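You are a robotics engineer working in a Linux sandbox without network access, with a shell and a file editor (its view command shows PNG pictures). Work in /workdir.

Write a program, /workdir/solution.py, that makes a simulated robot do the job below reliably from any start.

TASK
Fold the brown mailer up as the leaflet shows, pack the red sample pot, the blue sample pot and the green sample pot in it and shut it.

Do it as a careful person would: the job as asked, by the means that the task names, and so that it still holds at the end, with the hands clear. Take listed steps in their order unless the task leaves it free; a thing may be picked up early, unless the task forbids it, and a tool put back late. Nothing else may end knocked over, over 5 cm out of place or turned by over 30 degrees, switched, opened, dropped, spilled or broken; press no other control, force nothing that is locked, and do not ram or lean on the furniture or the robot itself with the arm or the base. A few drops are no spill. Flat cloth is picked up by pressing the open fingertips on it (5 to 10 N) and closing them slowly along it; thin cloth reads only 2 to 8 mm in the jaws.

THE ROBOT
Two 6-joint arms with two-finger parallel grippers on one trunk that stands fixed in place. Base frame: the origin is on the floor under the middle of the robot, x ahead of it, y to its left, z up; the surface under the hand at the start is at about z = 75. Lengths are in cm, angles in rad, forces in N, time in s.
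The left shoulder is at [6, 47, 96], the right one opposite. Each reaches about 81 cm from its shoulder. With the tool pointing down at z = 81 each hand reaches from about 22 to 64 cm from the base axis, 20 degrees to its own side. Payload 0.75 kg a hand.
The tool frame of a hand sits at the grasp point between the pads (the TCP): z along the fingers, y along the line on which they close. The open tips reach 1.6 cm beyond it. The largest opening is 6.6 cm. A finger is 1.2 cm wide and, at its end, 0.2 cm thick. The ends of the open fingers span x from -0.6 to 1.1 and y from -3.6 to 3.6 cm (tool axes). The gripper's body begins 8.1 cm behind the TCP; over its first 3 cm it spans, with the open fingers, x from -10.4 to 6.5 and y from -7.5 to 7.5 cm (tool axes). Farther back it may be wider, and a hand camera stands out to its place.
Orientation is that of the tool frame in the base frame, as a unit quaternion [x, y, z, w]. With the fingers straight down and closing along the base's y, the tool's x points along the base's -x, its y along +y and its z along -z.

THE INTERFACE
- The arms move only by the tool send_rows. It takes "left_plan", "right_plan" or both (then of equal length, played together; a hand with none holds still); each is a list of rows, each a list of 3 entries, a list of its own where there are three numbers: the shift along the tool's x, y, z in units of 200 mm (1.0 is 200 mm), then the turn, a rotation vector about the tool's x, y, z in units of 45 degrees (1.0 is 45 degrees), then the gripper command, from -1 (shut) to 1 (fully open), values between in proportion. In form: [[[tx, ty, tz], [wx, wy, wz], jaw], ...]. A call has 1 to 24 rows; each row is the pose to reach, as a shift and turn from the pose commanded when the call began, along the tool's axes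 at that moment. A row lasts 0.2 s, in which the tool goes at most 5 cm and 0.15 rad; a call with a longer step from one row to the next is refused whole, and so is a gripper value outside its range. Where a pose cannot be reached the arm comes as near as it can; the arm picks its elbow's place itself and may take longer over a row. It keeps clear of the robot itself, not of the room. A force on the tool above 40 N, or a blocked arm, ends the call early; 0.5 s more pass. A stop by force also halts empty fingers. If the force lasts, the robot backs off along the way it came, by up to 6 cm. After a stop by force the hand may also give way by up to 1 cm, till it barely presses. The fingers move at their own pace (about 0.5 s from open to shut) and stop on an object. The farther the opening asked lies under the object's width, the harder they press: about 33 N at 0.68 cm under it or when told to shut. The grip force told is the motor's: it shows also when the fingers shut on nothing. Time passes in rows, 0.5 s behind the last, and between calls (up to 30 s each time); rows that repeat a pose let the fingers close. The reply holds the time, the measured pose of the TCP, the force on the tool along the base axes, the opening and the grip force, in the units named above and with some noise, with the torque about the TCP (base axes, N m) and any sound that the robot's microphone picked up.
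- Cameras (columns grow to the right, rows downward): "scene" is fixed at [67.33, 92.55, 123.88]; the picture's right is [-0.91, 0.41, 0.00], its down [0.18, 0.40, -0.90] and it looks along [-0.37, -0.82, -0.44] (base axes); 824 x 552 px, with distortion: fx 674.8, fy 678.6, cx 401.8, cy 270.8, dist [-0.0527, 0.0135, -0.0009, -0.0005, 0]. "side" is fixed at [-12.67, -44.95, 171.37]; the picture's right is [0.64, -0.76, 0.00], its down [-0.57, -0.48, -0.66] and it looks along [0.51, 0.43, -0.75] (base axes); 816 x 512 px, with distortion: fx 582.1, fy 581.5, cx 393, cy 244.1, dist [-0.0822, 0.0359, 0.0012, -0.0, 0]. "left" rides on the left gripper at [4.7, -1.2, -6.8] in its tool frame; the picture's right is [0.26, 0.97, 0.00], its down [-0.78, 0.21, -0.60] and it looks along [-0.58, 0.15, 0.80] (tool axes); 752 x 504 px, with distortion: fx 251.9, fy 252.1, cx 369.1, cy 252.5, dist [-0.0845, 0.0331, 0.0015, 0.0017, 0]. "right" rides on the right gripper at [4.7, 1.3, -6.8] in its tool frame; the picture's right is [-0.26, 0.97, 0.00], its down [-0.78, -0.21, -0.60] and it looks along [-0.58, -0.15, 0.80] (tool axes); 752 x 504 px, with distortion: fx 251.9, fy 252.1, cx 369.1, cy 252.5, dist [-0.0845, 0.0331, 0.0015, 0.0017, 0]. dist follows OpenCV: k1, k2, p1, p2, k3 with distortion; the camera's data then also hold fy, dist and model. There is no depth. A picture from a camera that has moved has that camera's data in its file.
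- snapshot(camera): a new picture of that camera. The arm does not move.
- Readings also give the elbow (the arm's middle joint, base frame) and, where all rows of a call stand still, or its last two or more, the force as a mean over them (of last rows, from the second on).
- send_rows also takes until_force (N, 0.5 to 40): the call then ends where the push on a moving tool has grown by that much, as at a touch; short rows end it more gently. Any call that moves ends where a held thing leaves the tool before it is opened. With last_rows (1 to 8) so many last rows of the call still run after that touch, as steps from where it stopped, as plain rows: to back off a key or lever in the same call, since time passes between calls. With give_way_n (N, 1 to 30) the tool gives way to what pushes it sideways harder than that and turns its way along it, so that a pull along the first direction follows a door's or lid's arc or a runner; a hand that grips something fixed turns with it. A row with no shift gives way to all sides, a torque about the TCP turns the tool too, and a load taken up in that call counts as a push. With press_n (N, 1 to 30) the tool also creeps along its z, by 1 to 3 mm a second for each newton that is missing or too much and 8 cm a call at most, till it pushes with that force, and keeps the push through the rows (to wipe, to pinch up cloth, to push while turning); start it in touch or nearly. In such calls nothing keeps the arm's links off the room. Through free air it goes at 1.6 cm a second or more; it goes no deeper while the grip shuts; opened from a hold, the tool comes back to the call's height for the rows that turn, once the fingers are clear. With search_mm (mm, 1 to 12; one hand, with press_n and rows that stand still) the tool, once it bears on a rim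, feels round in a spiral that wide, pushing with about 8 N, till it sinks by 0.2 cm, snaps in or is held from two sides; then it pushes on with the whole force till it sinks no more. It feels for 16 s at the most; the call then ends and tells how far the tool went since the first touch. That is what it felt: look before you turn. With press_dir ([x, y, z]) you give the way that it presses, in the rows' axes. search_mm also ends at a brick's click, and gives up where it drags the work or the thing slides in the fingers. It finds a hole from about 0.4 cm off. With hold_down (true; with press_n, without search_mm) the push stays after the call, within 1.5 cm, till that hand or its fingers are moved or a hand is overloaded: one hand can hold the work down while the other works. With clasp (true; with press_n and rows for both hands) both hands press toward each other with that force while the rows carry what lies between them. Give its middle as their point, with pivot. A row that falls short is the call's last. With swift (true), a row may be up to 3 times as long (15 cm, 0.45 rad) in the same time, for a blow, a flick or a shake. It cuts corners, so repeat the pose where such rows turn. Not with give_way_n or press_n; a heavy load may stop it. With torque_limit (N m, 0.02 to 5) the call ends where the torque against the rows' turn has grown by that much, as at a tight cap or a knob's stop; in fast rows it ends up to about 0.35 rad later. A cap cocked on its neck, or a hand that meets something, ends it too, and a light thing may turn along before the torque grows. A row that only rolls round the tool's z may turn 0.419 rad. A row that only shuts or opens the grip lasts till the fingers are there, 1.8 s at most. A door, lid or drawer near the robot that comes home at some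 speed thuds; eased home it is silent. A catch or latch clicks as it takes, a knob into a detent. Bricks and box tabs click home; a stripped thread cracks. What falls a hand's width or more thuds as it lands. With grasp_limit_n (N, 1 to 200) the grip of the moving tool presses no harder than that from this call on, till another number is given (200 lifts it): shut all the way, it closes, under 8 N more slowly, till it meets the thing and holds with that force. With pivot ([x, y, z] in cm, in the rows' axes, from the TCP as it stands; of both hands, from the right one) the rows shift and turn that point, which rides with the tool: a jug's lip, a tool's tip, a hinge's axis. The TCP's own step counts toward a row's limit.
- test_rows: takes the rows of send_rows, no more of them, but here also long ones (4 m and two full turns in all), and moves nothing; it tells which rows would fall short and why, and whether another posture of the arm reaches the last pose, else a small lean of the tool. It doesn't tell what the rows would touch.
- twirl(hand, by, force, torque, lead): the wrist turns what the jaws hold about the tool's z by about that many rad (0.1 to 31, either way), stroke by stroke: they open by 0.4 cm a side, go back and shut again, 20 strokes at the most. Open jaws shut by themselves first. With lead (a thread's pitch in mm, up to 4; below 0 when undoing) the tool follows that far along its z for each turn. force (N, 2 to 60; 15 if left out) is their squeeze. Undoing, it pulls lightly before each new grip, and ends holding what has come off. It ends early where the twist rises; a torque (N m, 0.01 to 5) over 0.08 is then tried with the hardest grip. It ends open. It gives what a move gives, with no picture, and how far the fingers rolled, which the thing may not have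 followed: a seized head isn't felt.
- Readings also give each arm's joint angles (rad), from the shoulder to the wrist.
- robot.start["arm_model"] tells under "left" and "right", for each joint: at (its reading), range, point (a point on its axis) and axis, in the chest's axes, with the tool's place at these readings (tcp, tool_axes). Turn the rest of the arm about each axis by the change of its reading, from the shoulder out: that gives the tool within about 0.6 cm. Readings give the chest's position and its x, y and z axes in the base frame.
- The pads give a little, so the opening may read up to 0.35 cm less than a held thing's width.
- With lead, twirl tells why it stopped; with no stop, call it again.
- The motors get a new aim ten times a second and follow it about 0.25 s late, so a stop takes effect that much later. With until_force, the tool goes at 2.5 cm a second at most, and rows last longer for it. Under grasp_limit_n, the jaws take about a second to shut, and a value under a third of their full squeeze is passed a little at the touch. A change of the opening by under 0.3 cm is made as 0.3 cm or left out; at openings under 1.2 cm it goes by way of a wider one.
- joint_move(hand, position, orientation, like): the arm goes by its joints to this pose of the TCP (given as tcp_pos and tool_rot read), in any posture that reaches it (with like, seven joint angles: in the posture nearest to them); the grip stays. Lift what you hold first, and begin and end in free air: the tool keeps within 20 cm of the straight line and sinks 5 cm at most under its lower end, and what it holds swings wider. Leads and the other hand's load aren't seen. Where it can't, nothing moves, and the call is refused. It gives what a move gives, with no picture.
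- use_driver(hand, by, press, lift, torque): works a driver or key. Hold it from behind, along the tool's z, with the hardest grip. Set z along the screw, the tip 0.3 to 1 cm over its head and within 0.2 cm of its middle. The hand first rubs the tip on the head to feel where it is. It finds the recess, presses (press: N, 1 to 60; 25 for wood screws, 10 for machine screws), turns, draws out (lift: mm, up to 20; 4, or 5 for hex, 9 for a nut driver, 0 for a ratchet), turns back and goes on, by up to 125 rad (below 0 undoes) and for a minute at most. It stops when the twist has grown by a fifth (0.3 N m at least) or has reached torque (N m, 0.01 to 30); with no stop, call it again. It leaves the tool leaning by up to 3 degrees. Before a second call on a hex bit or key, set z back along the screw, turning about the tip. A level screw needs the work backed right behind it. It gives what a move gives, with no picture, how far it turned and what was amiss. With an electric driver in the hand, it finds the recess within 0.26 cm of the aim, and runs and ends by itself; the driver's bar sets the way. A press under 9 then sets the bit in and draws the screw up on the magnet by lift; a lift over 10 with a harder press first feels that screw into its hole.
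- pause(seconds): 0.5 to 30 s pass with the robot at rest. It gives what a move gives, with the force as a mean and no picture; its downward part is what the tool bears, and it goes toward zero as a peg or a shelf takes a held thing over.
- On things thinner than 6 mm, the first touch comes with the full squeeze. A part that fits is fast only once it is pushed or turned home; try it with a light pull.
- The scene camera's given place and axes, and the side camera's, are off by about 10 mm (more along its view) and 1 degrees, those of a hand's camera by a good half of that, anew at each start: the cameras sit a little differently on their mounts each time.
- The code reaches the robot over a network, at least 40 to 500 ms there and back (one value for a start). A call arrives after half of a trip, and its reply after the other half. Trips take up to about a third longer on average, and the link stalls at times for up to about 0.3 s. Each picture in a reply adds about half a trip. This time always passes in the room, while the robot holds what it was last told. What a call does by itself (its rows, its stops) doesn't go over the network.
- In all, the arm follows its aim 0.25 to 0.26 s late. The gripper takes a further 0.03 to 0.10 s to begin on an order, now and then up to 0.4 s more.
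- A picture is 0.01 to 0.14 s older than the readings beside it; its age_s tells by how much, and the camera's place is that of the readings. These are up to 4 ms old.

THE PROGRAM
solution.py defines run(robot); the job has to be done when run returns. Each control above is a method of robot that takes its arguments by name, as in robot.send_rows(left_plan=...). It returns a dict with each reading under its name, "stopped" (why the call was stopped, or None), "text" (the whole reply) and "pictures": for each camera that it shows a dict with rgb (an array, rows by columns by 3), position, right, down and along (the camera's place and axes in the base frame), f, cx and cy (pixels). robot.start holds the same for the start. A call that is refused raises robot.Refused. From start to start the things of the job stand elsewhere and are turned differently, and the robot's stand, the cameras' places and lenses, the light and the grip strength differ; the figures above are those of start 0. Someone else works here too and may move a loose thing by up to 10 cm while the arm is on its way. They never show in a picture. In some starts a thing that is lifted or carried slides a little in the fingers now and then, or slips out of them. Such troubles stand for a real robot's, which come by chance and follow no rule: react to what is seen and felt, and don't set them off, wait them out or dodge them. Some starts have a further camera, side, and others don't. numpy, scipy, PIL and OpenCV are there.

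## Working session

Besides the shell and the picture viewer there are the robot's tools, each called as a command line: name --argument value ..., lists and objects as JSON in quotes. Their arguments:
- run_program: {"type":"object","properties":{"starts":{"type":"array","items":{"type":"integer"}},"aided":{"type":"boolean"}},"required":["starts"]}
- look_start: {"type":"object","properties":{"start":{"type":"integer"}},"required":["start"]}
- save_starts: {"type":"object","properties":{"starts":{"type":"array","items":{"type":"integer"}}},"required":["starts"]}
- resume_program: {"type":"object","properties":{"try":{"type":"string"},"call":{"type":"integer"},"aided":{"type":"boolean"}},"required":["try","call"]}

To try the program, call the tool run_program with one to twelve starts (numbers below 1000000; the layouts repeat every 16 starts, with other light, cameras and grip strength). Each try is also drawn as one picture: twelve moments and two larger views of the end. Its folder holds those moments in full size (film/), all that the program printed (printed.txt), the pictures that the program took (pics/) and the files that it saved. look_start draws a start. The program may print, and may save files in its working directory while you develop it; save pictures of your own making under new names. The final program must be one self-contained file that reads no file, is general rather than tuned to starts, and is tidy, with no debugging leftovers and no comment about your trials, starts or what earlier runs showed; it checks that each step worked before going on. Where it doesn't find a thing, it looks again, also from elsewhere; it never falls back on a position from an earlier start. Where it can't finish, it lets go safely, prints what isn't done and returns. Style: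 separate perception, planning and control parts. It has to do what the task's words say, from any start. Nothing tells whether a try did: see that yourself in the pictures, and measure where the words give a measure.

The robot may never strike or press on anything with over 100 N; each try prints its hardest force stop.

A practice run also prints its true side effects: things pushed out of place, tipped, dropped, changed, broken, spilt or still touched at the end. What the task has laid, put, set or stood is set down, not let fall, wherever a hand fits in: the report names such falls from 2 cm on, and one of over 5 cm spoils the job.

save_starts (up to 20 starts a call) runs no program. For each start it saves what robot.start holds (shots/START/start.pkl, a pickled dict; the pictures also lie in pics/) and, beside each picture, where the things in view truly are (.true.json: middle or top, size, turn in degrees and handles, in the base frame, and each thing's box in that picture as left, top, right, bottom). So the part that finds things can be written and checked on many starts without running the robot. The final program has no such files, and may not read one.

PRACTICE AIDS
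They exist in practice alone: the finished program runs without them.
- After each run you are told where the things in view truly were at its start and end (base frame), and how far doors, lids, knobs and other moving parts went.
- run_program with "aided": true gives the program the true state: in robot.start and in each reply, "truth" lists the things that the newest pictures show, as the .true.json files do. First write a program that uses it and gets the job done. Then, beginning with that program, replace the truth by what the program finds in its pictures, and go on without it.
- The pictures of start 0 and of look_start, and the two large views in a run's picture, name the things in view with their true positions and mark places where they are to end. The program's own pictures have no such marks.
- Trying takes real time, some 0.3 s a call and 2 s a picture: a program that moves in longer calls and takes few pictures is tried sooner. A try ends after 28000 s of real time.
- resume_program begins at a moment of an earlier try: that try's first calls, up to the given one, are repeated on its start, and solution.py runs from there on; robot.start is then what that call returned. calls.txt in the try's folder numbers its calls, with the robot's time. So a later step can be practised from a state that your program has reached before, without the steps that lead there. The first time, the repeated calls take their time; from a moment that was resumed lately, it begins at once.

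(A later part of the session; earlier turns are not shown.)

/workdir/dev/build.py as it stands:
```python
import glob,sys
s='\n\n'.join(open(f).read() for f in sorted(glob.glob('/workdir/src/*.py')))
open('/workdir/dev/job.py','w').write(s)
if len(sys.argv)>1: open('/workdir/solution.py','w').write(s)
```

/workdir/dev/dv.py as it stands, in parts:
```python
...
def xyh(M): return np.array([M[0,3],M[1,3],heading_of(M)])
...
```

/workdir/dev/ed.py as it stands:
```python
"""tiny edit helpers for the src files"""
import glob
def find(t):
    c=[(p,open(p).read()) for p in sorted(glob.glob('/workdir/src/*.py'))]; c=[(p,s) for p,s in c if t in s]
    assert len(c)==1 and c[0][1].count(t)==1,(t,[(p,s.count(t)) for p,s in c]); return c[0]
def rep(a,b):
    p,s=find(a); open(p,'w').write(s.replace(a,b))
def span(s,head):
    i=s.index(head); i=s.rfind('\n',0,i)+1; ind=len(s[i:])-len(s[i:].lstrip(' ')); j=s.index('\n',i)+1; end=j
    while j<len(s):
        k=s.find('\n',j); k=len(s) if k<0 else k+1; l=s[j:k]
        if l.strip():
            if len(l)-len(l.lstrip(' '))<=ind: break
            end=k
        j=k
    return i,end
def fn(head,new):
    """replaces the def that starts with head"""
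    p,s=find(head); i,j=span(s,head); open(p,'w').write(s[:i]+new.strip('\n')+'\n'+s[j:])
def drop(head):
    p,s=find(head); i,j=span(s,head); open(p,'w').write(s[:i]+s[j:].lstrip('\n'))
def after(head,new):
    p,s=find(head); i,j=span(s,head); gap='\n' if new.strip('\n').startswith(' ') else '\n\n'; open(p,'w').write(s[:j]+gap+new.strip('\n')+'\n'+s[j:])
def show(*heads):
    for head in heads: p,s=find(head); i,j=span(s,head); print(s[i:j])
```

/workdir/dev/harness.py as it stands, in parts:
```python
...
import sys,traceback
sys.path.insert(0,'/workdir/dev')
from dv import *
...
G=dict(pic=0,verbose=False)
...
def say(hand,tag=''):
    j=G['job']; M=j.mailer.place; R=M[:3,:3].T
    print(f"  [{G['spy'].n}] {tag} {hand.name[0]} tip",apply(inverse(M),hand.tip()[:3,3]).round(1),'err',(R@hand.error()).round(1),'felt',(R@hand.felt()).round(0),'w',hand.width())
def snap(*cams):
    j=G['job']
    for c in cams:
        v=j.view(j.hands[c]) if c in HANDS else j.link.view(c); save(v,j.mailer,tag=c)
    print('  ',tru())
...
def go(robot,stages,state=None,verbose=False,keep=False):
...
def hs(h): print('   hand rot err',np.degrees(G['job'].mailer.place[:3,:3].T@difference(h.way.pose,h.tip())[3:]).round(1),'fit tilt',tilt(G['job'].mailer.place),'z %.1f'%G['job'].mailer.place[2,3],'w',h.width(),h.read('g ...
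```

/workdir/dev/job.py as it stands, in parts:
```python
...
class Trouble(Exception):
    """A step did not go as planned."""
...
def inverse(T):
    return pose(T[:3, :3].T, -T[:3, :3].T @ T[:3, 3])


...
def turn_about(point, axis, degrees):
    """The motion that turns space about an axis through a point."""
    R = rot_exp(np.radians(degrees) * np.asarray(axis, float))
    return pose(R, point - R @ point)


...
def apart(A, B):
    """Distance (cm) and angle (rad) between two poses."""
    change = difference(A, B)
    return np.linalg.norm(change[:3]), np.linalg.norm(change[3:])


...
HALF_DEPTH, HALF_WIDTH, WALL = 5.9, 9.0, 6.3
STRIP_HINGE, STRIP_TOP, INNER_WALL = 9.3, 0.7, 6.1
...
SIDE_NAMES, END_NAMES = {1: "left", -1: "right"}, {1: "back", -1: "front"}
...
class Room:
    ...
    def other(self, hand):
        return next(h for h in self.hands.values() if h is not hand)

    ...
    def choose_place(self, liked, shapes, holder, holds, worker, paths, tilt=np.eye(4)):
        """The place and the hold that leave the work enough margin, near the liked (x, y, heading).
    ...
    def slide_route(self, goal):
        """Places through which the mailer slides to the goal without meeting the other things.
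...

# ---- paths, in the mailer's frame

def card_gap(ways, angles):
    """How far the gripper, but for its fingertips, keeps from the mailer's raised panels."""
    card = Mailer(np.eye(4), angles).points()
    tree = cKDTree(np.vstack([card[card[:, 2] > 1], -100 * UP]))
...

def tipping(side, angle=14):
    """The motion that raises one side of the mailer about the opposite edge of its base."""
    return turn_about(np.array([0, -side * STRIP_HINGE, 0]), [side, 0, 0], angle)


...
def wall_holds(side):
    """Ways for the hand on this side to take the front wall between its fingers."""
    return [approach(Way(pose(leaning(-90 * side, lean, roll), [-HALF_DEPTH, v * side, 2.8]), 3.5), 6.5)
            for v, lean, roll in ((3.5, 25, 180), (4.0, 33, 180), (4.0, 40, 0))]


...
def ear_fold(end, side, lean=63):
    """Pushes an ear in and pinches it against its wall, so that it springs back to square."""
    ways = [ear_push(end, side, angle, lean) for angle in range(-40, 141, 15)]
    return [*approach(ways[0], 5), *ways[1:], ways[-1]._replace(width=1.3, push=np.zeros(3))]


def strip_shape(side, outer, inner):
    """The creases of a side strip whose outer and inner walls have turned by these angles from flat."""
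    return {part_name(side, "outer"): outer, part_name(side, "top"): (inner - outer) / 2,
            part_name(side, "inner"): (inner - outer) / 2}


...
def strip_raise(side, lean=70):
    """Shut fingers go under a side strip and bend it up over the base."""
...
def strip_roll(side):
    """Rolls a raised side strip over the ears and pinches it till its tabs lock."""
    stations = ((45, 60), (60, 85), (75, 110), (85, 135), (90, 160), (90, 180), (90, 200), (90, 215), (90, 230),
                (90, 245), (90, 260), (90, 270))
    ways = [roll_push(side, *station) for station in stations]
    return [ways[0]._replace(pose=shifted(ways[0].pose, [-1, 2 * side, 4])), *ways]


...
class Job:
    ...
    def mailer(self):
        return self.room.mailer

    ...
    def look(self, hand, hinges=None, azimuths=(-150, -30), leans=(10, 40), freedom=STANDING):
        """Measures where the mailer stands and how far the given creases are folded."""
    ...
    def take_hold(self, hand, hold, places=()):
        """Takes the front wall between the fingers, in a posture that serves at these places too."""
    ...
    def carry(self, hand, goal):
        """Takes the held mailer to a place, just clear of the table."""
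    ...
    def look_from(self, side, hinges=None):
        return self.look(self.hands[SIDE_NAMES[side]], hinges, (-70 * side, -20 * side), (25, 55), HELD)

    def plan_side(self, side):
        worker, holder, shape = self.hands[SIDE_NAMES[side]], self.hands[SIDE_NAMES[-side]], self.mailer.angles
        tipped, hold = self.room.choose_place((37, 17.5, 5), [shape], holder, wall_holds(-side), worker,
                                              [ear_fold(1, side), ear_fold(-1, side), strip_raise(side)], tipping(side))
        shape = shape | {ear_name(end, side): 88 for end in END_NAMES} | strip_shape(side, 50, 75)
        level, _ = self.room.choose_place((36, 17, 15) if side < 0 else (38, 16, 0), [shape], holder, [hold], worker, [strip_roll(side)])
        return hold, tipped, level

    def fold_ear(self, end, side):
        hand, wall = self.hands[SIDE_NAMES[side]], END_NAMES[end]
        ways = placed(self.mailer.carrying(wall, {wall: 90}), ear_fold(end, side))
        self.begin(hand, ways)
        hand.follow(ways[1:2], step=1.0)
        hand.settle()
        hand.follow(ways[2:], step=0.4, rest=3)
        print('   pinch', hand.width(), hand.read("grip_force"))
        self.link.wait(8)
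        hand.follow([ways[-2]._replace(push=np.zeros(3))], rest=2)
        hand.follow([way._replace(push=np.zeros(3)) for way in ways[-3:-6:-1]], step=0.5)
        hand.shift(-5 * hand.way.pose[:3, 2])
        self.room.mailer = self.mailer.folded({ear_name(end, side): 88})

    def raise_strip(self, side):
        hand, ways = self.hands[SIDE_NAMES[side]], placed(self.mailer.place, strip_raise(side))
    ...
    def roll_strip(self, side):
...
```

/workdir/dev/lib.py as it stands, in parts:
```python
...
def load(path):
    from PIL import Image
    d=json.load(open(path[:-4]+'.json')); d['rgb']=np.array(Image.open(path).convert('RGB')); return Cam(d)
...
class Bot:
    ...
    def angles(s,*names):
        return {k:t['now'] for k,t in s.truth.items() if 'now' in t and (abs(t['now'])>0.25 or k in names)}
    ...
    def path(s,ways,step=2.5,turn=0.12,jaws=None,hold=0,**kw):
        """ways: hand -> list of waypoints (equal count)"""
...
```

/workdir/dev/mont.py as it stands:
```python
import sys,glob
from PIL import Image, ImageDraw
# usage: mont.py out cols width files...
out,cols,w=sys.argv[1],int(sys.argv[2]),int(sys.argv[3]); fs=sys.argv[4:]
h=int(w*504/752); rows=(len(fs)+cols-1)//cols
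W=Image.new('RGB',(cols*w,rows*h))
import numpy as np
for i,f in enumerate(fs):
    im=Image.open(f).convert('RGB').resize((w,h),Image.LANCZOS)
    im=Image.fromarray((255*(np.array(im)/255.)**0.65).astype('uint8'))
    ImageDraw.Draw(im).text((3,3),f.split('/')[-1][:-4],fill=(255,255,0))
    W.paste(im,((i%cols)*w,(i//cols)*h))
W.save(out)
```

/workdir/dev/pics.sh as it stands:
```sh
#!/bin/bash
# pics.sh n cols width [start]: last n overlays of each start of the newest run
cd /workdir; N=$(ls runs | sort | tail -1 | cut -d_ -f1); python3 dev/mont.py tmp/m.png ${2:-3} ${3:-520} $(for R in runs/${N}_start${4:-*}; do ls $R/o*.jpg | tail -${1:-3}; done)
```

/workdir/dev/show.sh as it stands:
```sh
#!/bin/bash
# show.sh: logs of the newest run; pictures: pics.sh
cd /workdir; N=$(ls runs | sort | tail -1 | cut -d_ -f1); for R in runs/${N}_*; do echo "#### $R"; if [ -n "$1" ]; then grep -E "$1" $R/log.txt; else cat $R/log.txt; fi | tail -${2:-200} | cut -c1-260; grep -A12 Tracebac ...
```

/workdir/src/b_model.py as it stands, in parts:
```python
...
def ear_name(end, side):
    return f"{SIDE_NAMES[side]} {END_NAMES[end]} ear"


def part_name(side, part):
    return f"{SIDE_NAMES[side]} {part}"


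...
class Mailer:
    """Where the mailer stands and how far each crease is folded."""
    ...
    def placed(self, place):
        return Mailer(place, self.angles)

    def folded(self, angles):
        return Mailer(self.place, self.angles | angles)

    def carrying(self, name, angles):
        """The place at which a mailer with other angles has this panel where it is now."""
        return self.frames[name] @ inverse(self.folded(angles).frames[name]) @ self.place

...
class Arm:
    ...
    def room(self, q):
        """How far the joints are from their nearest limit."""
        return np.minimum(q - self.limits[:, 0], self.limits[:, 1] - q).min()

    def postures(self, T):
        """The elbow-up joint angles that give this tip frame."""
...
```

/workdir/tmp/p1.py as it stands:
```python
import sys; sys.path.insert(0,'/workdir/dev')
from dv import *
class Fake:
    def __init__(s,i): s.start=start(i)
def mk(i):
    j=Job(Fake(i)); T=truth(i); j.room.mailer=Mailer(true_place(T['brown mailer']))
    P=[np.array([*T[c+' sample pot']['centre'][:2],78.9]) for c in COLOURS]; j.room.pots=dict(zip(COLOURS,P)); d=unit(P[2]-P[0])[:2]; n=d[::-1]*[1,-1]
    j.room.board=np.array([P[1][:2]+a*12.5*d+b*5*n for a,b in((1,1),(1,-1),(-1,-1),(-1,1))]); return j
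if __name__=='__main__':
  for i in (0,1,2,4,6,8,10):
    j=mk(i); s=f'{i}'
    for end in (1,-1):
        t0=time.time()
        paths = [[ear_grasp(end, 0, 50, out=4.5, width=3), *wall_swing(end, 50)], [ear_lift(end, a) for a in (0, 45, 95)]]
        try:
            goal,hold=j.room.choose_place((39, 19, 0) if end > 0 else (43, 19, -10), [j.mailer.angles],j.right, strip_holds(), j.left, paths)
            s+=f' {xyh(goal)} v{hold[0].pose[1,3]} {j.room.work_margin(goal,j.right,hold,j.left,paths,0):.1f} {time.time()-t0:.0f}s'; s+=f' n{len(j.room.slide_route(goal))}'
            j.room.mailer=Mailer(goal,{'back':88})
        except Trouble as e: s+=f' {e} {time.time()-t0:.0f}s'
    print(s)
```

resume_program --try "039_start0" --call 270 --aided true

```text
start 0: the program ran to its end; ended at 516 s after 17 calls; force stops 0; side effects: mailer front is still touched; picture: runs/040_start0/film.png
truly, at the start (base frame, cm): brown mailer middle [29.0, 29.6, 75.1], turned -120.0 degrees; red sample pot middle [24.1, -0.9, 77.2], turned -91.0 degrees; brown mailer inside top [29.3, 29.4, 75.3], turned -120.0 degrees; blue sample pot middle [31.6, -1.0, 77.2], turned -91.0 degrees; green sample pot middle [39.1, -1.2, 77.2], turned -91.0 degrees; sample board middle [31.6, -1.0, 75.2], turned -91.0 degrees; brown mailer left outer wall middle [35.2, 40.4, 75.1], turned to -0.0 degrees (shut 90.0, open 0.0); brown mailer right lid wing middle [39.3, 11.4, 75.1], turned to 0.0 degrees (shut 90.0, open 0.0); brown mailer left wall top middle [36.9, 43.4, 75.1], turned to 0.0 degrees (shut 90.0, open 0.0); brown mailer left back ear middle [42.5, 35.2, 75.1], turned to 0.0 degrees (shut 90.0, open 0.0); brown mailer left inner wall middle [38.6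, 46.4, 75.1], turned to 0.0 degrees (shut 90.0, open 0.0); brown mailer left front ear middle [27.0, 44.1, 75.1], turned to -0.0 degrees (shut 90.0, open 0.0); brown mailer back wall middle [36.8, 25.0, 75.1], turned to -0.0 degrees (shut 90.0, open 0.0); brown mailer right back ear middle [30.9, 15.0, 75.1], turned to 0.0 degrees (shut 90.0, open 0.0); brown mailer front wall middle [21.1, 34.0, 75.1], turned to 0.0 degrees (shut 90.0, open 0.0); old toothbrush middle [43.0, -21.0, 75.8], turned -86.0 degrees
truly, at the end (base frame, cm): brown mailer middle [41.8, 24.3, 76.4], turned -106.0 degrees; red sample pot middle [24.1, -0.9, 77.2], turned -91.0 degrees; brown mailer inside top [42.2, 24.2, 76.5], turned -106.0 degrees; blue sample pot middle [31.6, -1.0, 77.2], turned -91.0 degrees; green sample pot middle [39.1, -1.2, 77.2], turned -91.0 degrees; brown mailer front wall middle [36.0, 25.6, 79.3], turned to 90.5 degrees (shut 90.0, open 0.0); brown mailer left front ear middle [39.4, 36.6, 80.5], turned to 5.8 degrees (shut 90.0, open 0.0); brown mailer left outer wall middle [45.2, 36.3, 77.8], turned to 0.8 degrees (shut 90.0, open 0.0); brown mailer left wall top middle [46.2, 39.6, 78.3], turned to 1.2 degrees (shut 90.0, open 0.0); brown mailer back wall middle [48.0, 22.2, 79.6], turned to 77.5 degrees (shut 90.0, open 0.0); brown mailer left back ear middle [50.9, 33.4, 80.8], turned to 5.3 degrees (shut 90.0, open 0.0); brown mailer right lid wing middle [46.5, 10.7, 87.1], turned to -0.6 degrees (shut 90.0, open 0.0); brown mailer left inner wall middle [47.1, 42.8, 78.8], turned to 1.3 degrees (shut 90.0, open 0.0); brown mailer right front ear middle [32.3, 14.8, 77.9], turned to -14.1 degrees (shut 90.0, open 0.0); brown mailer lid middle [49.4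, 20.8, 88.2], turned to 0.0 degrees (shut 90.0, open 0.0); brown mailer left lid wing middle [52.2, 30.8, 89.5], turned to 0.5 degrees (shut 90.0, open 0.0)
truly, parts that move: brown mailer left outer wall turns from 90 (shut) to 0 (open) degrees: -0 at the start, -0 to 2.6 on the way, 0.8 at the end; brown mailer right lid wing turns from 90 (shut) to 0 (open) degrees: 0 at the start, -0.6 to 0 on the way, -0.6 at the end; brown mailer left wall top turns from 90 (shut) to 0 (open) degrees: 0 at the start, 0 to 4.6 on the way, 1.2 at the end; brown mailer left back ear turns from 90 (shut) to 0 (open) degrees: 0 at the start, 0 to 5.4 on the way, 5.3 at the end; brown mailer left inner wall turns from 90 (shut) to 0 (open) degrees: 0 at the start, -0.1 to 3.1 on the way, 1.3 at the end; brown mailer left front ear turns from 90 (shut) to 0 (open) degrees: -0 at the start, -0 to 6 on the way, 5.8 at the end; brown mailer back wall turns from 90 (shut) to 0 (open) degrees: -0 at the start, -0 to 77.6 on the way, 77.5 at the end; brown mailer right back ear turns from 90 (shut) to 0 (open) degrees: 0 at the start, 0 to 0 on the way, 0 at the end
```

```bash
cd /workdir; dev/show.sh
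```

```text
#### runs/040_start0
   hand rot err [0.2 0.1 0.6] fit tilt [-0.3 -9.3] z 77.0 w 0.18 33.1
  [274] fit#1 m=0.98 e=220 [ 41.5  23.4 -16.7] front=89 back=79 lbe=5 lfe=4 rbe=-15 rfe=-15 | TRUE [41.9, 23.6] -16.0 tilt9 front=89 back=78 lbe=5 lfe=6 lo=3 lt=4 li=2 rbe=-16 rfe=-14
   hand rot err [0.1 0.  0.5] fit tilt [-1.  -8.5] z 76.9 w 0.18 33.1
8 TRUE [41.9, 23.7] -16.0 tilt9 front=89 back=78 lbe=5 lfe=6 lo=3 lt=4 li=2 rbe=-16 rfe=-14
   hand rot err [0.2 0.3 0.6] fit tilt [-0.9 -8.8] z 77.0 w 0.18 32.2
8 TRUE [41.9, 23.7] -16.0 tilt9 front=89 back=78 lbe=5 lfe=6 lo=3 lt=4 li=2 rbe=-16 rfe=-14
   hand rot err [0.1 0.4 0.4] fit tilt [-0.8 -8.7] z 76.8 w 0.18 33.2
-16 TRUE [41.8, 24.3] -16.0 tilt6 front=91 back=78 lbe=5 lfe=6 rbe=-16 rfe=-14
   hand rot err [ 0.3 -0.   0.1] fit tilt [0.5 6.2] z 75.9 w 0.18 32.7
-8 TRUE [41.8, 24.3] -16.0 tilt7 front=91 back=78 lbe=5 lfe=6 rbe=-16 rfe=-14
   hand rot err [ 0.3 -0.1  0. ] fit tilt [0.5 6.6] z 76.0 w 0.18 32.6
== t done: call 287 t=516 cpu=1
```

```bash
cd /workdir
cat > tmp/e1.py <<'EOF'
import sys; sys.path.insert(0,'/workdir/dev')
from ed import *
fn('def tipping(side, angle=14):','''
def tipping(side, angles):
    """The motion that raises one side of the mailer, and the creases that the table bends on the other.

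    Ears that still stick out keep the outer wall under them flat."""
    if angles[part_name(-side, "outer")] > 45:
        return turn_about(np.array([0, -side * STRIP_HINGE, 0]), [side, 0, 0], TIPPED), {}
    return turn_about(np.array([0, -side * (STRIP_HINGE + WALL), 0]), [side, 0, 0], TIPPED), strip_shape(-side, 0, TIPPED)
''')
rep("# ---- paths, in the mailer's frame\n","# ---- paths, in the mailer's frame\n\nTIPPED = 13\n\n")
fn('    def plan_side(self, side):','''
    def plan_side(self, side):
        worker, holder, shape = self.hands[SIDE_NAMES[side]], self.hands[SIDE_NAMES[-side]], self.mailer.angles
        tilt, bent = tipping(side, shape)
        paths = [placed(Mailer(np.eye(4), shape).carrying(wall, {wall: 90}), ear_fold(end, side))
                 for end, wall in END_NAMES.items()]
        tipped, hold = self.room.choose_place((37, 17.5, 5), [shape | bent], holder, wall_holds(-side), worker,
                                              [*paths, strip_raise(side)], tilt)
        shape = shape | {ear_name(end, side): 88 for end in END_NAMES} | strip_shape(side, 50, 75)
        level, _ = self.room.choose_place((36, 17, 15) if side < 0 else (38, 16, 0), [shape], holder, [hold], worker, [strip_roll(side)])
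        return hold, tipped, level

    def bring(self, side, goal, angles):
        """Has the other hand hold the mailer at a place, as seen from this side."""
        for _ in range(3):
            self.carry(self.hands[SIDE_NAMES[-side]], goal)
            self.room.mailer = self.mailer.folded(angles)
            self.look_from(side)
            distance, angle = apart(self.mailer.place, goal)
            if distance < 0.8 and angle < 0.05:
                return
        raise Trouble("the mailer does not follow the hand that holds it")
''')
EOF
python3 tmp/e1.py && python3 dev/build.py; cat > solution.py <<'EOF'
import sys; sys.path.insert(0,'/workdir/dev')
from harness import *
def run(robot):
    go(robot,['j.room.mailer=j.mailer.folded({"lid":0,"back":80}); j.look(L); j.P=j.plan_side(-1); j.take_hold(L,j.P[0],j.P[1:]); j.bring(-1,j.P[1],tipping(-1,j.mailer.angles)[1]); say(L); hs(L)',
    'G["verbose"]=True; j.fold_ear(1,-1); snap("right","scene")','j.fold_ear(-1,-1); snap("right","scene"); j.look_from(-1)'],state='/workdir/runs/037_start0/s253.pkl',keep=True)
EOF
```

```text
(no output)
```

resume_program --try "037_start0" --call 253 --aided true

```text
start 0: the program ran to its end; ended at 549 s after 52 calls; force stops 0; side effects: mailer front is still touched; picture: runs/041_start0/film.png
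truly, at the start (base frame, cm): brown mailer middle [29.0, 29.6, 75.1], turned -120.0 degrees; red sample pot middle [24.1, -0.9, 77.2], turned -91.0 degrees; brown mailer inside top [29.3, 29.4, 75.3], turned -120.0 degrees; blue sample pot middle [31.6, -1.0, 77.2], turned -91.0 degrees; green sample pot middle [39.1, -1.2, 77.2], turned -91.0 degrees; sample board middle [31.6, -1.0, 75.2], turned -91.0 degrees; brown mailer left outer wall middle [35.2, 40.4, 75.1], turned to -0.0 degrees (shut 90.0, open 0.0); brown mailer right lid wing middle [39.3, 11.4, 75.1], turned to 0.0 degrees (shut 90.0, open 0.0); brown mailer left wall top middle [36.9, 43.4, 75.1], turned to 0.0 degrees (shut 90.0, open 0.0); brown mailer left back ear middle [42.5, 35.2, 75.1], turned to 0.0 degrees (shut 90.0, open 0.0); brown mailer left inner wall middle [38.6, 46.4, 75.1], turned to 0.0 degrees (shut 90.0, open 0.0); brown mailer left front ear middle [27.0, 44.1, 75.1], turned to -0.0 degrees (shut 90.0, open 0.0); brown mailer back wall middle [36.8, 25.0, 75.1], turned to -0.0 degrees (shut 90.0, open 0.0); brown mailer right back ear middle [30.9, 15.0, 75.1], turned to 0.0 degrees (shut 90.0, open 0.0); brown mailer front wall middle [21.1, 34.0, 75.1], turned to 0.0 degrees (shut 90.0, open 0.0); old toothbrush middle [43.0, -21.0, 75.8], turned -86.0 degrees
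truly, at the end (base frame, cm): brown mailer middle [35.3, 24.0, 77.9], turned -99.0 degrees; red sample pot middle [24.1, -0.9, 77.2], turned -91.0 degrees; brown mailer inside top [35.8, 24.0, 78.0], turned -99.0 degrees; blue sample pot middle [31.6, -1.0, 77.2], turned -91.0 degrees; green sample pot middle [39.1, -1.2, 77.2], turned -91.0 degrees; brown mailer front wall middle [29.6, 25.5, 81.2], turned to 87.7 degrees (shut 90.0, open 0.0); brown mailer left front ear middle [31.5, 36.7, 79.0], turned to 5.5 degrees (shut 90.0, open 0.0); brown mailer left outer wall middle [37.2, 36.2, 75.8], turned to 2.6 degrees (shut 90.0, open 0.0); brown mailer right front ear middle [30.9, 16.5, 82.7], turned to 93.5 degrees (shut 90.0, open 0.0); brown mailer left wall top middle [37.7, 39.6, 75.4], turned to 4.0 degrees (shut 90.0, open 0.0); brown mailer back wall middle [41.8, 23.6, 80.7], turned to 82.6 degrees (shut 90.0, open 0.0); brown mailer left back ear middle [43.2, 34.9, 78.6], turned to 5.0 degrees (shut 90.0, open 0.0); brown mailer right wall top middle [33.0, 8.5, 80.6], turned to -0.3 degrees (shut 90.0, open 0.0); brown mailer right outer wall middle [33.5, 11.9, 80.1], turned to -1.3 degrees (shut 90.0, open 0.0); brown mailer right inner wall middle [32.5, 5.1, 81.1], turned to 0.3 degrees (shut 90.0, open 0.0); brown mailer right back ear middle [38.0, 15.6, 82.6], turned to 97.2 degrees (shut 90.0, open 0.0)
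truly, parts that move: brown mailer left outer wall turns from 90 (shut) to 0 (open) degrees: -0 at the start, -0 to 3 on the way, 2.6 at the end; brown mailer right lid wing turns from 90 (shut) to 0 (open) degrees: 0 at the start, -1.4 to 0 on the way, -1.4 at the end; brown mailer left wall top turns from 90 (shut) to 0 (open) degrees: 0 at the start, 0 to 5.2 on the way, 4 at the end; brown mailer left back ear turns from 90 (shut) to 0 (open) degrees: 0 at the start, 0 to 5.4 on the way, 5 at the end; brown mailer left inner wall turns from 90 (shut) to 0 (open) degrees: 0 at the start, -0.1 to 4.5 on the way, 3.6 at the end; brown mailer left front ear turns from 90 (shut) to 0 (open) degrees: -0 at the start, -0 to 6.1 on the way, 5.5 at the end; brown mailer back wall turns from 90 (shut) to 0 (open) degrees: -0 at the start, -0 to 96.6 on the way, 82.6 at the end; brown mailer right back ear turns from 90 (shut) to 0 (open) degrees: 0 at the start, -15.5 to 164.3 on the way, 97.2 at the end
```

```bash
cd /workdir; dev/show.sh; dev/pics.sh 6 3 520
```

```text
#### runs/041_start0
  [256] fit#1 m=1.00 e=232 [ 42.6  28.1 -15.1] front=91 back=77 lbe=7 lfe=6 rbe=-10 rfe=-15 | TRUE [43.1, 28.1] -15.0 tilt0 front=89 back=77 lbe=5 lfe=6 rbe=-16 rfe=-14
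  place [35.06 23.89 -9.  ]
  place [36. 17. 15.]
  [264] grip l tip [-5.9  3.5  2.7] err [ 0.  -0.   0.1] felt [-1. -0.  0.] w 0.18
  [269] fit#2 m=0.98 e=275 [ 34.9  23.6 -10.2] front=88 back=78 lbe=5 lfe=5 lt=7 li=6 rbe=-14 rfe=-15 | TRUE [35.3, 23.7] -10.0 tilt13 front=87 back=77 lbe=5 lfe=6 lo=3 lt=5 li=4 rbe=-16 rfe=-14
  [269]  l tip [-6.2  3.7  2.9] err [ 0.2 -0.   0.1] felt [-0.  0.  2.] w 0.18
   hand rot err [-0.4 -0.2  0.4] fit tilt [ -1.9 -12.2] z 78.1 w 0.18 32.9
== j.room.mailer=j.mailer.folded({"lid":0,"back":80}); j.look(L); j.P=j.plan_side(-1); j.take_hold(L,j.P[0],j.P[1:]); j.bring(-1,j.P[1],tipping(-1,j.mailer.angles)[1]); say(L); hs(L) done: call 270 t=480 cpu=18
  [271] change r tip [ -4.3 -18.7  16. ] err [ 0.  -0.1 -0.1] felt [ 1.  3. -2.] w 1.38
  [273] fold_ear r tip [  9.7 -11.4   1.9] err [-0.2 -0.1  0. ] felt [-1. -3. -0.] w 1.38
  [274] change r tip [  9.3 -11.4   1.8] err [ 0.1 -0.   0.2] felt [0. 0. 2.] w 1.38
  [275] change r tip [  9.3 -11.5   1.9] err [0.1 0.  0.1] felt [ 1.  2. -2.] w 1.38
  [276] change r tip [  9.5 -11.5   1.9] err [-0.1  0.1  0.1] felt [0. 1. 0.] w 1.38
  [278] fold_ear r tip [ 5.8 -6.7  3. ] err [-0.3  0.1 -0.2] felt [-1. -1.  2.] w 1.14
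   pinch 1.14 1.1
  [280] fold_ear r tip [ 5.7 -6.6  3.3] err [-0.2  0.  -0.4] felt [ 0.  1. -1.] w 2.53
  [281] fold_ear r tip [ 5.4 -8.7  2.5] err [-0.  -0.   0.4] felt [ 1.  3. -1.] w 4.04
  [282] shift r tip [  5.7 -13.1   4.8] err [ 0.2 -0.1  0.3] felt [ 0. -0.  0.] w 4.04
   TRUE [35.4, 24.1] -8.0 tilt11 front=88 back=83 lbe=5 lfe=6 lo=3 lt=5 li=4 rbe=97 rfe=-14
== G["verbose"]=True; j.fold_ear(1,-1); snap("right","scene") done: call 285 t=512 cpu=0
  [286] change r tip [  5.7 -13.1   4.9] err [ 0.2 -0.1  0.2] felt [ 0. -0. -0.] w 1.44
  [289] fold_ear r tip [ -8.9 -11.4   2.5] err [-0.2 -0.   0.1] felt [ -4. -28.  22.] w 1.44
  [290] change r tip [ -9.3 -11.3   2.7] err [ 0.2 -0.2 -0.1] felt [  2.  18. -16.] w 1.44
  [291] change r tip [ -9.1 -11.4   2.6] err [-0. -0. -0.] felt [ 1. 12. -9.] w 1.44
  [293] fold_ear r tip [-5.2 -6.6  2.7] err [0.2 0.  0. ] felt [ 0.  0. -2.] w 1.3
   pinch 1.3 1.0
  [295] fold_ear r tip [-5.  -6.6  2.7] err [0. 0. 0.] felt [ 0.  1. -2.] w 2.52
  [296] fold_ear r tip [-4.6 -8.7  2. ] err [-0.3  0.   0.8] felt [ 1.  5. -5.] w 4.04
  [297] shift r tip [ -4.8 -13.2   4.3] err [-0.1  0.1  0.7] felt [-0. -1.  0.] w 4.04
   TRUE [35.4, 24.1] -8.0 tilt11 front=88 back=83 lbe=5 lfe=6 lo=3 lt=4 li=4 rbe=97 rfe=94
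  [300] change r tip [ -4.6 -13.2   4.5] err [-0.3  0.   0.5] felt [-2. -8.  2.] w 6.6
  [304] fit#7 m=1.00 e=237 [34.6 23.9 -9.7] front=91 back=84 lbe=5 lfe=6 lt=7 li=5 rbe=88 rfe=88 | TRUE [35.4, 24.0] -9.0 tilt10 front=88 back=83 lbe=5 lfe=6 lo=3 lt=4 li=4 rbe=97 rfe=94
== j.fold_ear(-1,-1); snap("right","scene"); j.look_from(-1) done: call 305 t=549 cpu=1
```

View /workdir/tmp/m.png

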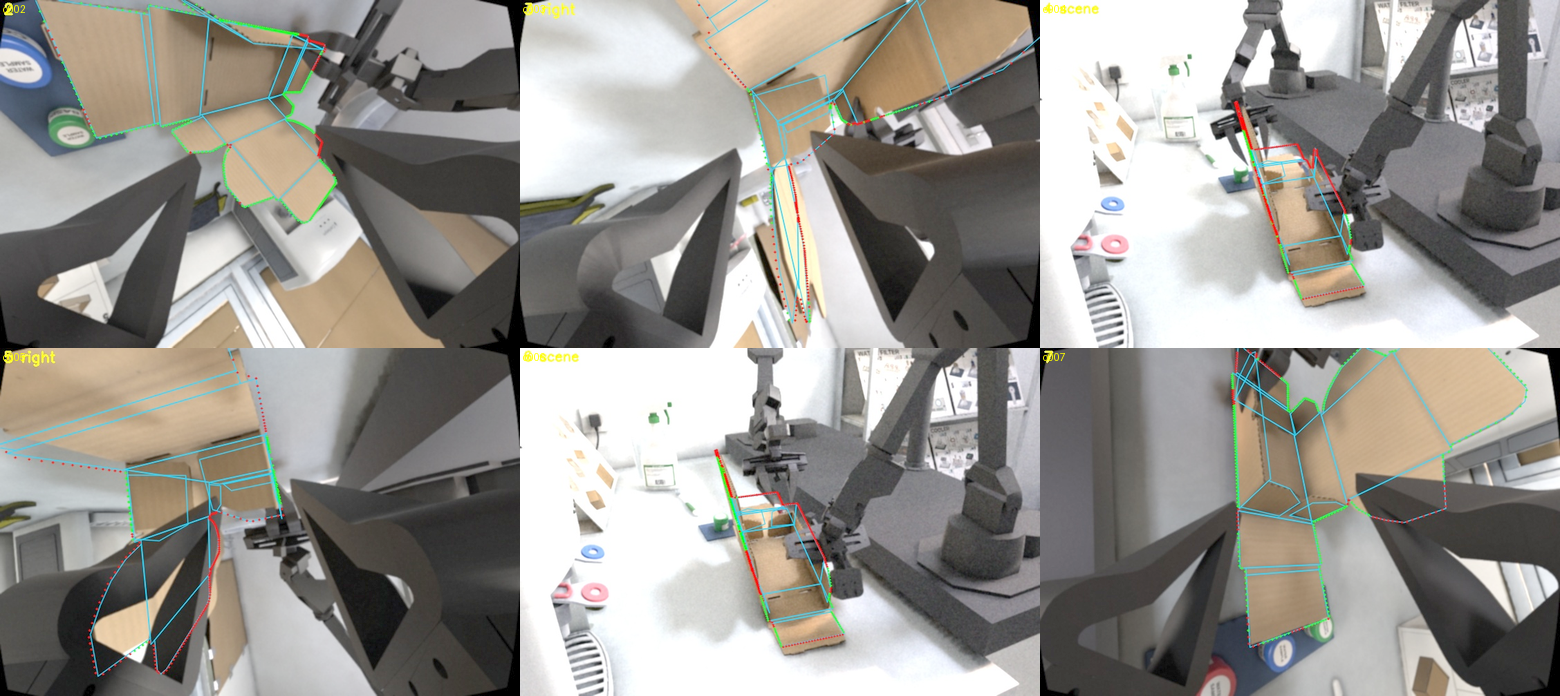

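```bash
cd /workdir
cat > solution.py <<'EOF'
import sys; sys.path.insert(0,'/workdir/dev')
from harness import *
def run(robot):
    go(robot,['j.bring(-1,j.P[1],{}); hs(L); G["verbose"]=True; j.raise_strip(-1); snap("scene"); G["verbose"]=False; j.look_from(-1,{k:15 for k in strip_shape(-1,0,0)})',
    'j.bring(-1,j.P[2],strip_shape(1,0,0)); hs(L)','G["verbose"]=True; j.roll_strip(-1); snap("right","scene"); j.look_from(-1)'],state='/workdir/runs/041_start0/s305.pkl',keep=True)
EOF
```

```text
(no output)
```

resume_program --try "041_start0" --call 305 --aided true

```text
start 0: the program ran to its end; ended at 605 s after 33 calls; force stops 0; side effects: mailer front is still touched; picture: runs/042_start0/film.png
truly, at the start (base frame, cm): brown mailer middle [29.0, 29.6, 75.1], turned -120.0 degrees; red sample pot middle [24.1, -0.9, 77.2], turned -91.0 degrees; brown mailer inside top [29.3, 29.4, 75.3], turned -120.0 degrees; blue sample pot middle [31.6, -1.0, 77.2], turned -91.0 degrees; green sample pot middle [39.1, -1.2, 77.2], turned -91.0 degrees; sample board middle [31.6, -1.0, 75.2], turned -91.0 degrees; brown mailer left outer wall middle [35.2, 40.4, 75.1], turned to -0.0 degrees (shut 90.0, open 0.0); brown mailer right lid wing middle [39.3, 11.4, 75.1], turned to 0.0 degrees (shut 90.0, open 0.0); brown mailer left wall top middle [36.9, 43.4, 75.1], turned to 0.0 degrees (shut 90.0, open 0.0); brown mailer left back ear middle [42.5, 35.2, 75.1], turned to 0.0 degrees (shut 90.0, open 0.0); brown mailer left inner wall middle [38.6, 46.4, 75.1], turned to 0.0 degrees (shut 90.0, open 0.0); brown mailer left front ear middle [27.0, 44.1, 75.1], turned to -0.0 degrees (shut 90.0, open 0.0); brown mailer back wall middle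 [36.8, 25.0, 75.1], turned to -0.0 degrees (shut 90.0, open 0.0); brown mailer right back ear middle [30.9, 15.0, 75.1], turned to 0.0 degrees (shut 90.0, open 0.0); brown mailer front wall middle [21.1, 34.0, 75.1], turned to 0.0 degrees (shut 90.0, open 0.0); old toothbrush middle [43.0, -21.0, 75.8], turned -86.0 degrees
truly, at the end (base frame, cm): brown mailer middle [35.8, 24.1, 77.9], turned -98.0 degrees; red sample pot middle [24.1, -0.9, 77.2], turned -91.0 degrees; brown mailer inside top [36.2, 24.0, 78.1], turned -98.0 degrees; blue sample pot middle [31.6, -1.0, 77.2], turned -91.0 degrees; green sample pot middle [39.1, -1.2, 77.2], turned -91.0 degrees; brown mailer front wall middle [29.5, 25.6, 81.1], turned to 78.0 degrees (shut 90.0, open 0.0); brown mailer left front ear middle [31.4, 36.8, 79.0], turned to 5.5 degrees (shut 90.0, open 0.0); brown mailer left outer wall middle [37.6, 36.2, 75.8], turned to 2.9 degrees (shut 90.0, open 0.0); brown mailer right inner wall middle [34.4, 12.2, 89.0], turned to 1.5 degrees (shut 90.0, open 0.0); brown mailer left wall top middle [38.1, 39.7, 75.4], turned to 4.0 degrees (shut 90.0, open 0.0); brown mailer back wall middle [42.3, 23.7, 80.8], turned to 82.2 degrees (shut 90.0, open 0.0); brown mailer right front ear middle [30.9, 16.7, 83.1], turned to 93.5 degrees (shut 90.0, open 0.0); brown mailer right wall top middle [34.3, 12.1, 85.6], turned to 25.8 degrees (shut 90.0, open 0.0); brown mailer left back ear middle [43.7, 35.0, 78.6], turned to 5.1 degrees (shut 90.0, open 0.0); brown mailer right lid wing middle [42.5, 14.8, 91.4], turned to -1.3 degrees (shut 90.0, open 0.0); brown mailer left inner wall middle [38.6, 43.0, 75.3], turned to 3.4 degrees (shut 90.0, open 0.0)
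truly, parts that move: brown mailer left outer wall turns from 90 (shut) to 0 (open) degrees: -0 at the start, -0 to 3 on the way, 2.9 at the end; brown mailer right lid wing turns from 90 (shut) to 0 (open) degrees: 0 at the start, -1.4 to 0 on the way, -1.3 at the end; brown mailer left wall top turns from 90 (shut) to 0 (open) degrees: 0 at the start, 0 to 5.2 on the way, 4 at the end; brown mailer left back ear turns from 90 (shut) to 0 (open) degrees: 0 at the start, 0 to 5.4 on the way, 5.1 at the end; brown mailer left inner wall turns from 90 (shut) to 0 (open) degrees: 0 at the start, -0.1 to 4.5 on the way, 3.4 at the end; brown mailer left front ear turns from 90 (shut) to 0 (open) degrees: -0 at the start, -0 to 6.1 on the way, 5.5 at the end; brown mailer back wall turns from 90 (shut) to 0 (open) degrees: -0 at the start, -0 to 96.6 on the way, 82.2 at the end; brown mailer right back ear turns from 90 (shut) to 0 (open) degrees: 0 at the start, -15.5 to 164.3 on the way, 97.3 at the end
```

```bash
cd /workdir; dev/show.sh; dev/pics.sh 6 3 520
```

```text
#### runs/042_start0
  [311] fit#1 m=0.99 e=274 [ 35.4  23.6 -10.7] front=94 back=84 lbe=6 lfe=8 lt=8 li=6 rbe=89 rfe=88 | TRUE [36.0, 23.6] -10.0 tilt13 front=81 back=82 lbe=5 lfe=6 lo=3 lt=4 li=4 rbe=97 rfe=94
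  [317] fit#2 m=0.99 e=258 [35.1 23.9 -9.2] front=95 back=84 lbe=5 lfe=8 lt=8 li=5 rbe=89 rfe=88 | TRUE [35.7, 24.0] -9.0 tilt12 front=79 back=82 lbe=5 lfe=6 lo=3 lt=4 li=4 rbe=97 rfe=94
   hand rot err [-0.1  0.3  0.1] fit tilt [ -2.  -12.8] z 78.2 w 0.18 32.9
  [318] change r tip [ -7.7 -13.7  11.1] err [-0.1 -0.2 -0.1] felt [-1. -4. -1.] w 0.0
  [322] raise_str r tip [ -1.5 -20.1  -3.2] err [ 0.  -0.1  0.2] felt [-2. -6.  2.] w 0.0
  [323] change r tip [ -1.3 -20.3  -3.4] err [-0.2  0.1  0.5] felt [0. 1. 0.] w 0.0
  [324] change r tip [ -1.5 -20.1  -2.8] err [ 0.  -0.2 -0.1] felt [-1. -4.  1.] w 0.0
  [325] change r tip [ -1.6 -20.3  -2.9] err [ 0.1  0.1 -0.1] felt [ 2.  8. -2.] w 0.0
  [327] raise_str r tip [-1.6 -5.2  8.9] err [0.1 0.2 0.3] felt [0. 3. 1.] w 0.0
  [329] raise_str r tip [ -1.4 -15.6   9.2] err [-0.1  0.   0.2] felt [1. 7. 1.] w 0.0
  [330] shift r tip [ -1.6 -19.8  10.5] err [ 0.1  0.2 -0.1] felt [0. 0. 4.] w 0.0
   TRUE [35.8, 24.1] -8.0 tilt11 front=78 back=82 lbe=5 lfe=6 lo=3 lt=4 li=4 rbe=97 rfe=94 ro=53 rt=26 ri=2
  [336] fit#4 m=1.00 e=356 [35.2 23.9 -8.8] front=96 back=83 lbe=4 lfe=8 lt=7 li=4 rbe=89 rfe=88 ro=54 rt=17 ri=10 | TRUE [35.8, 24.1] -8.0 tilt11 front=78 back=82 lbe=5 lfe=6 lo=3 lt=4 li=3 rbe=97 rfe=94 ro=53 rt=26 ri=2
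== j.bring(-1,j.P[1],{}); hs(L); G["verbose"]=True; j.raise_strip(-1); snap("scene"); G["verbose"]=False; j.look_from(-1,{k:15 for k in strip_shape(-1,0,0)}) done: call 337 t=605 cpu=1
FAILED j.bring(-1,j.P[2],strip_shape(1,0,0)); hs(L) Trouble('the left arm cannot follow its path') ['bring:1569', 'carry:1542', 'g:39', 'follow:1211', 'play:1281', 'targets:1200', 'aim:1186']
   TRUE [35.8, 24.1] -8.0 tilt11 front=78 back=82 lbe=5 lfe=6 lo=3 lt=4 li=3 rbe=97 rfe=94 ro=53 rt=26 ri=2
```

View /workdir/tmp/m.png

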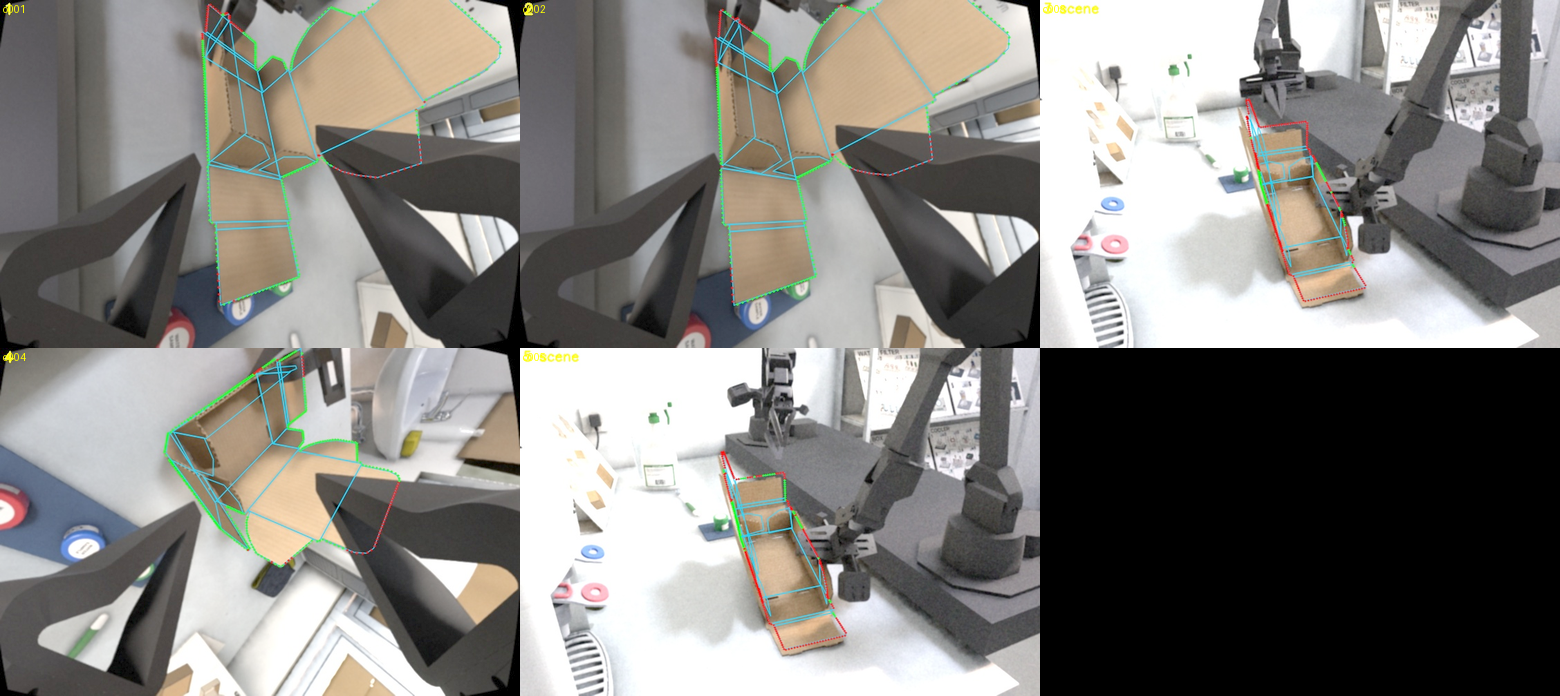

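```bash
cd /workdir; cat > tmp/p3.py <<'EOF'
from p1 import *
j=pickle.load(open('/workdir/runs/042_start0/s337.pkl','rb'))[0]; L=j.left
grip=inverse(j.mailer.place)@L.way.pose; print(grip, j.P[0][-1].pose, L.q)
for p in (*j.room.slide_route(j.P[2]),j.P[2]): print(xyh(p),L.arm.postures(p@grip))
EOF
cd tmp; python3 p3.py
```

```text
[[-0.1  -0.98  0.19 -6.71]
 [-0.87 -0.   -0.5   3.68]
 [ 0.49 -0.21 -0.85  2.99]
 [ 0.    0.    0.    1.  ]] [[ 0.   -1.    0.   -5.9 ]
 [-0.91 -0.   -0.42  3.5 ]
 [ 0.42  0.   -0.91  2.8 ]
 [ 0.    0.    0.    1.  ]] [ 0.15  0.21  2.57 -1.77 -0.72 -2.83]
[35.23 23.88 -8.83] [array([0.15, 0.21, 2.57, 1.38, 0.72, 0.31]), array([ 0.15,  0.21,  2.57, -1.77, -0.72, -2.83])]
[36. 17. 15.] [array([0.75, 0.19, 2.61, 2.58, 0.41, 0.03]), array([ 0.75,  0.19,  2.61, -0.57, -0.41, -3.11])]
[36. 17. 15.] [array([ 0.86,  0.24,  2.51,  2.86,  0.17, -0.21]), array([ 0.86,  0.24,  2.51, -0.28, -0.17,  2.93])]
```

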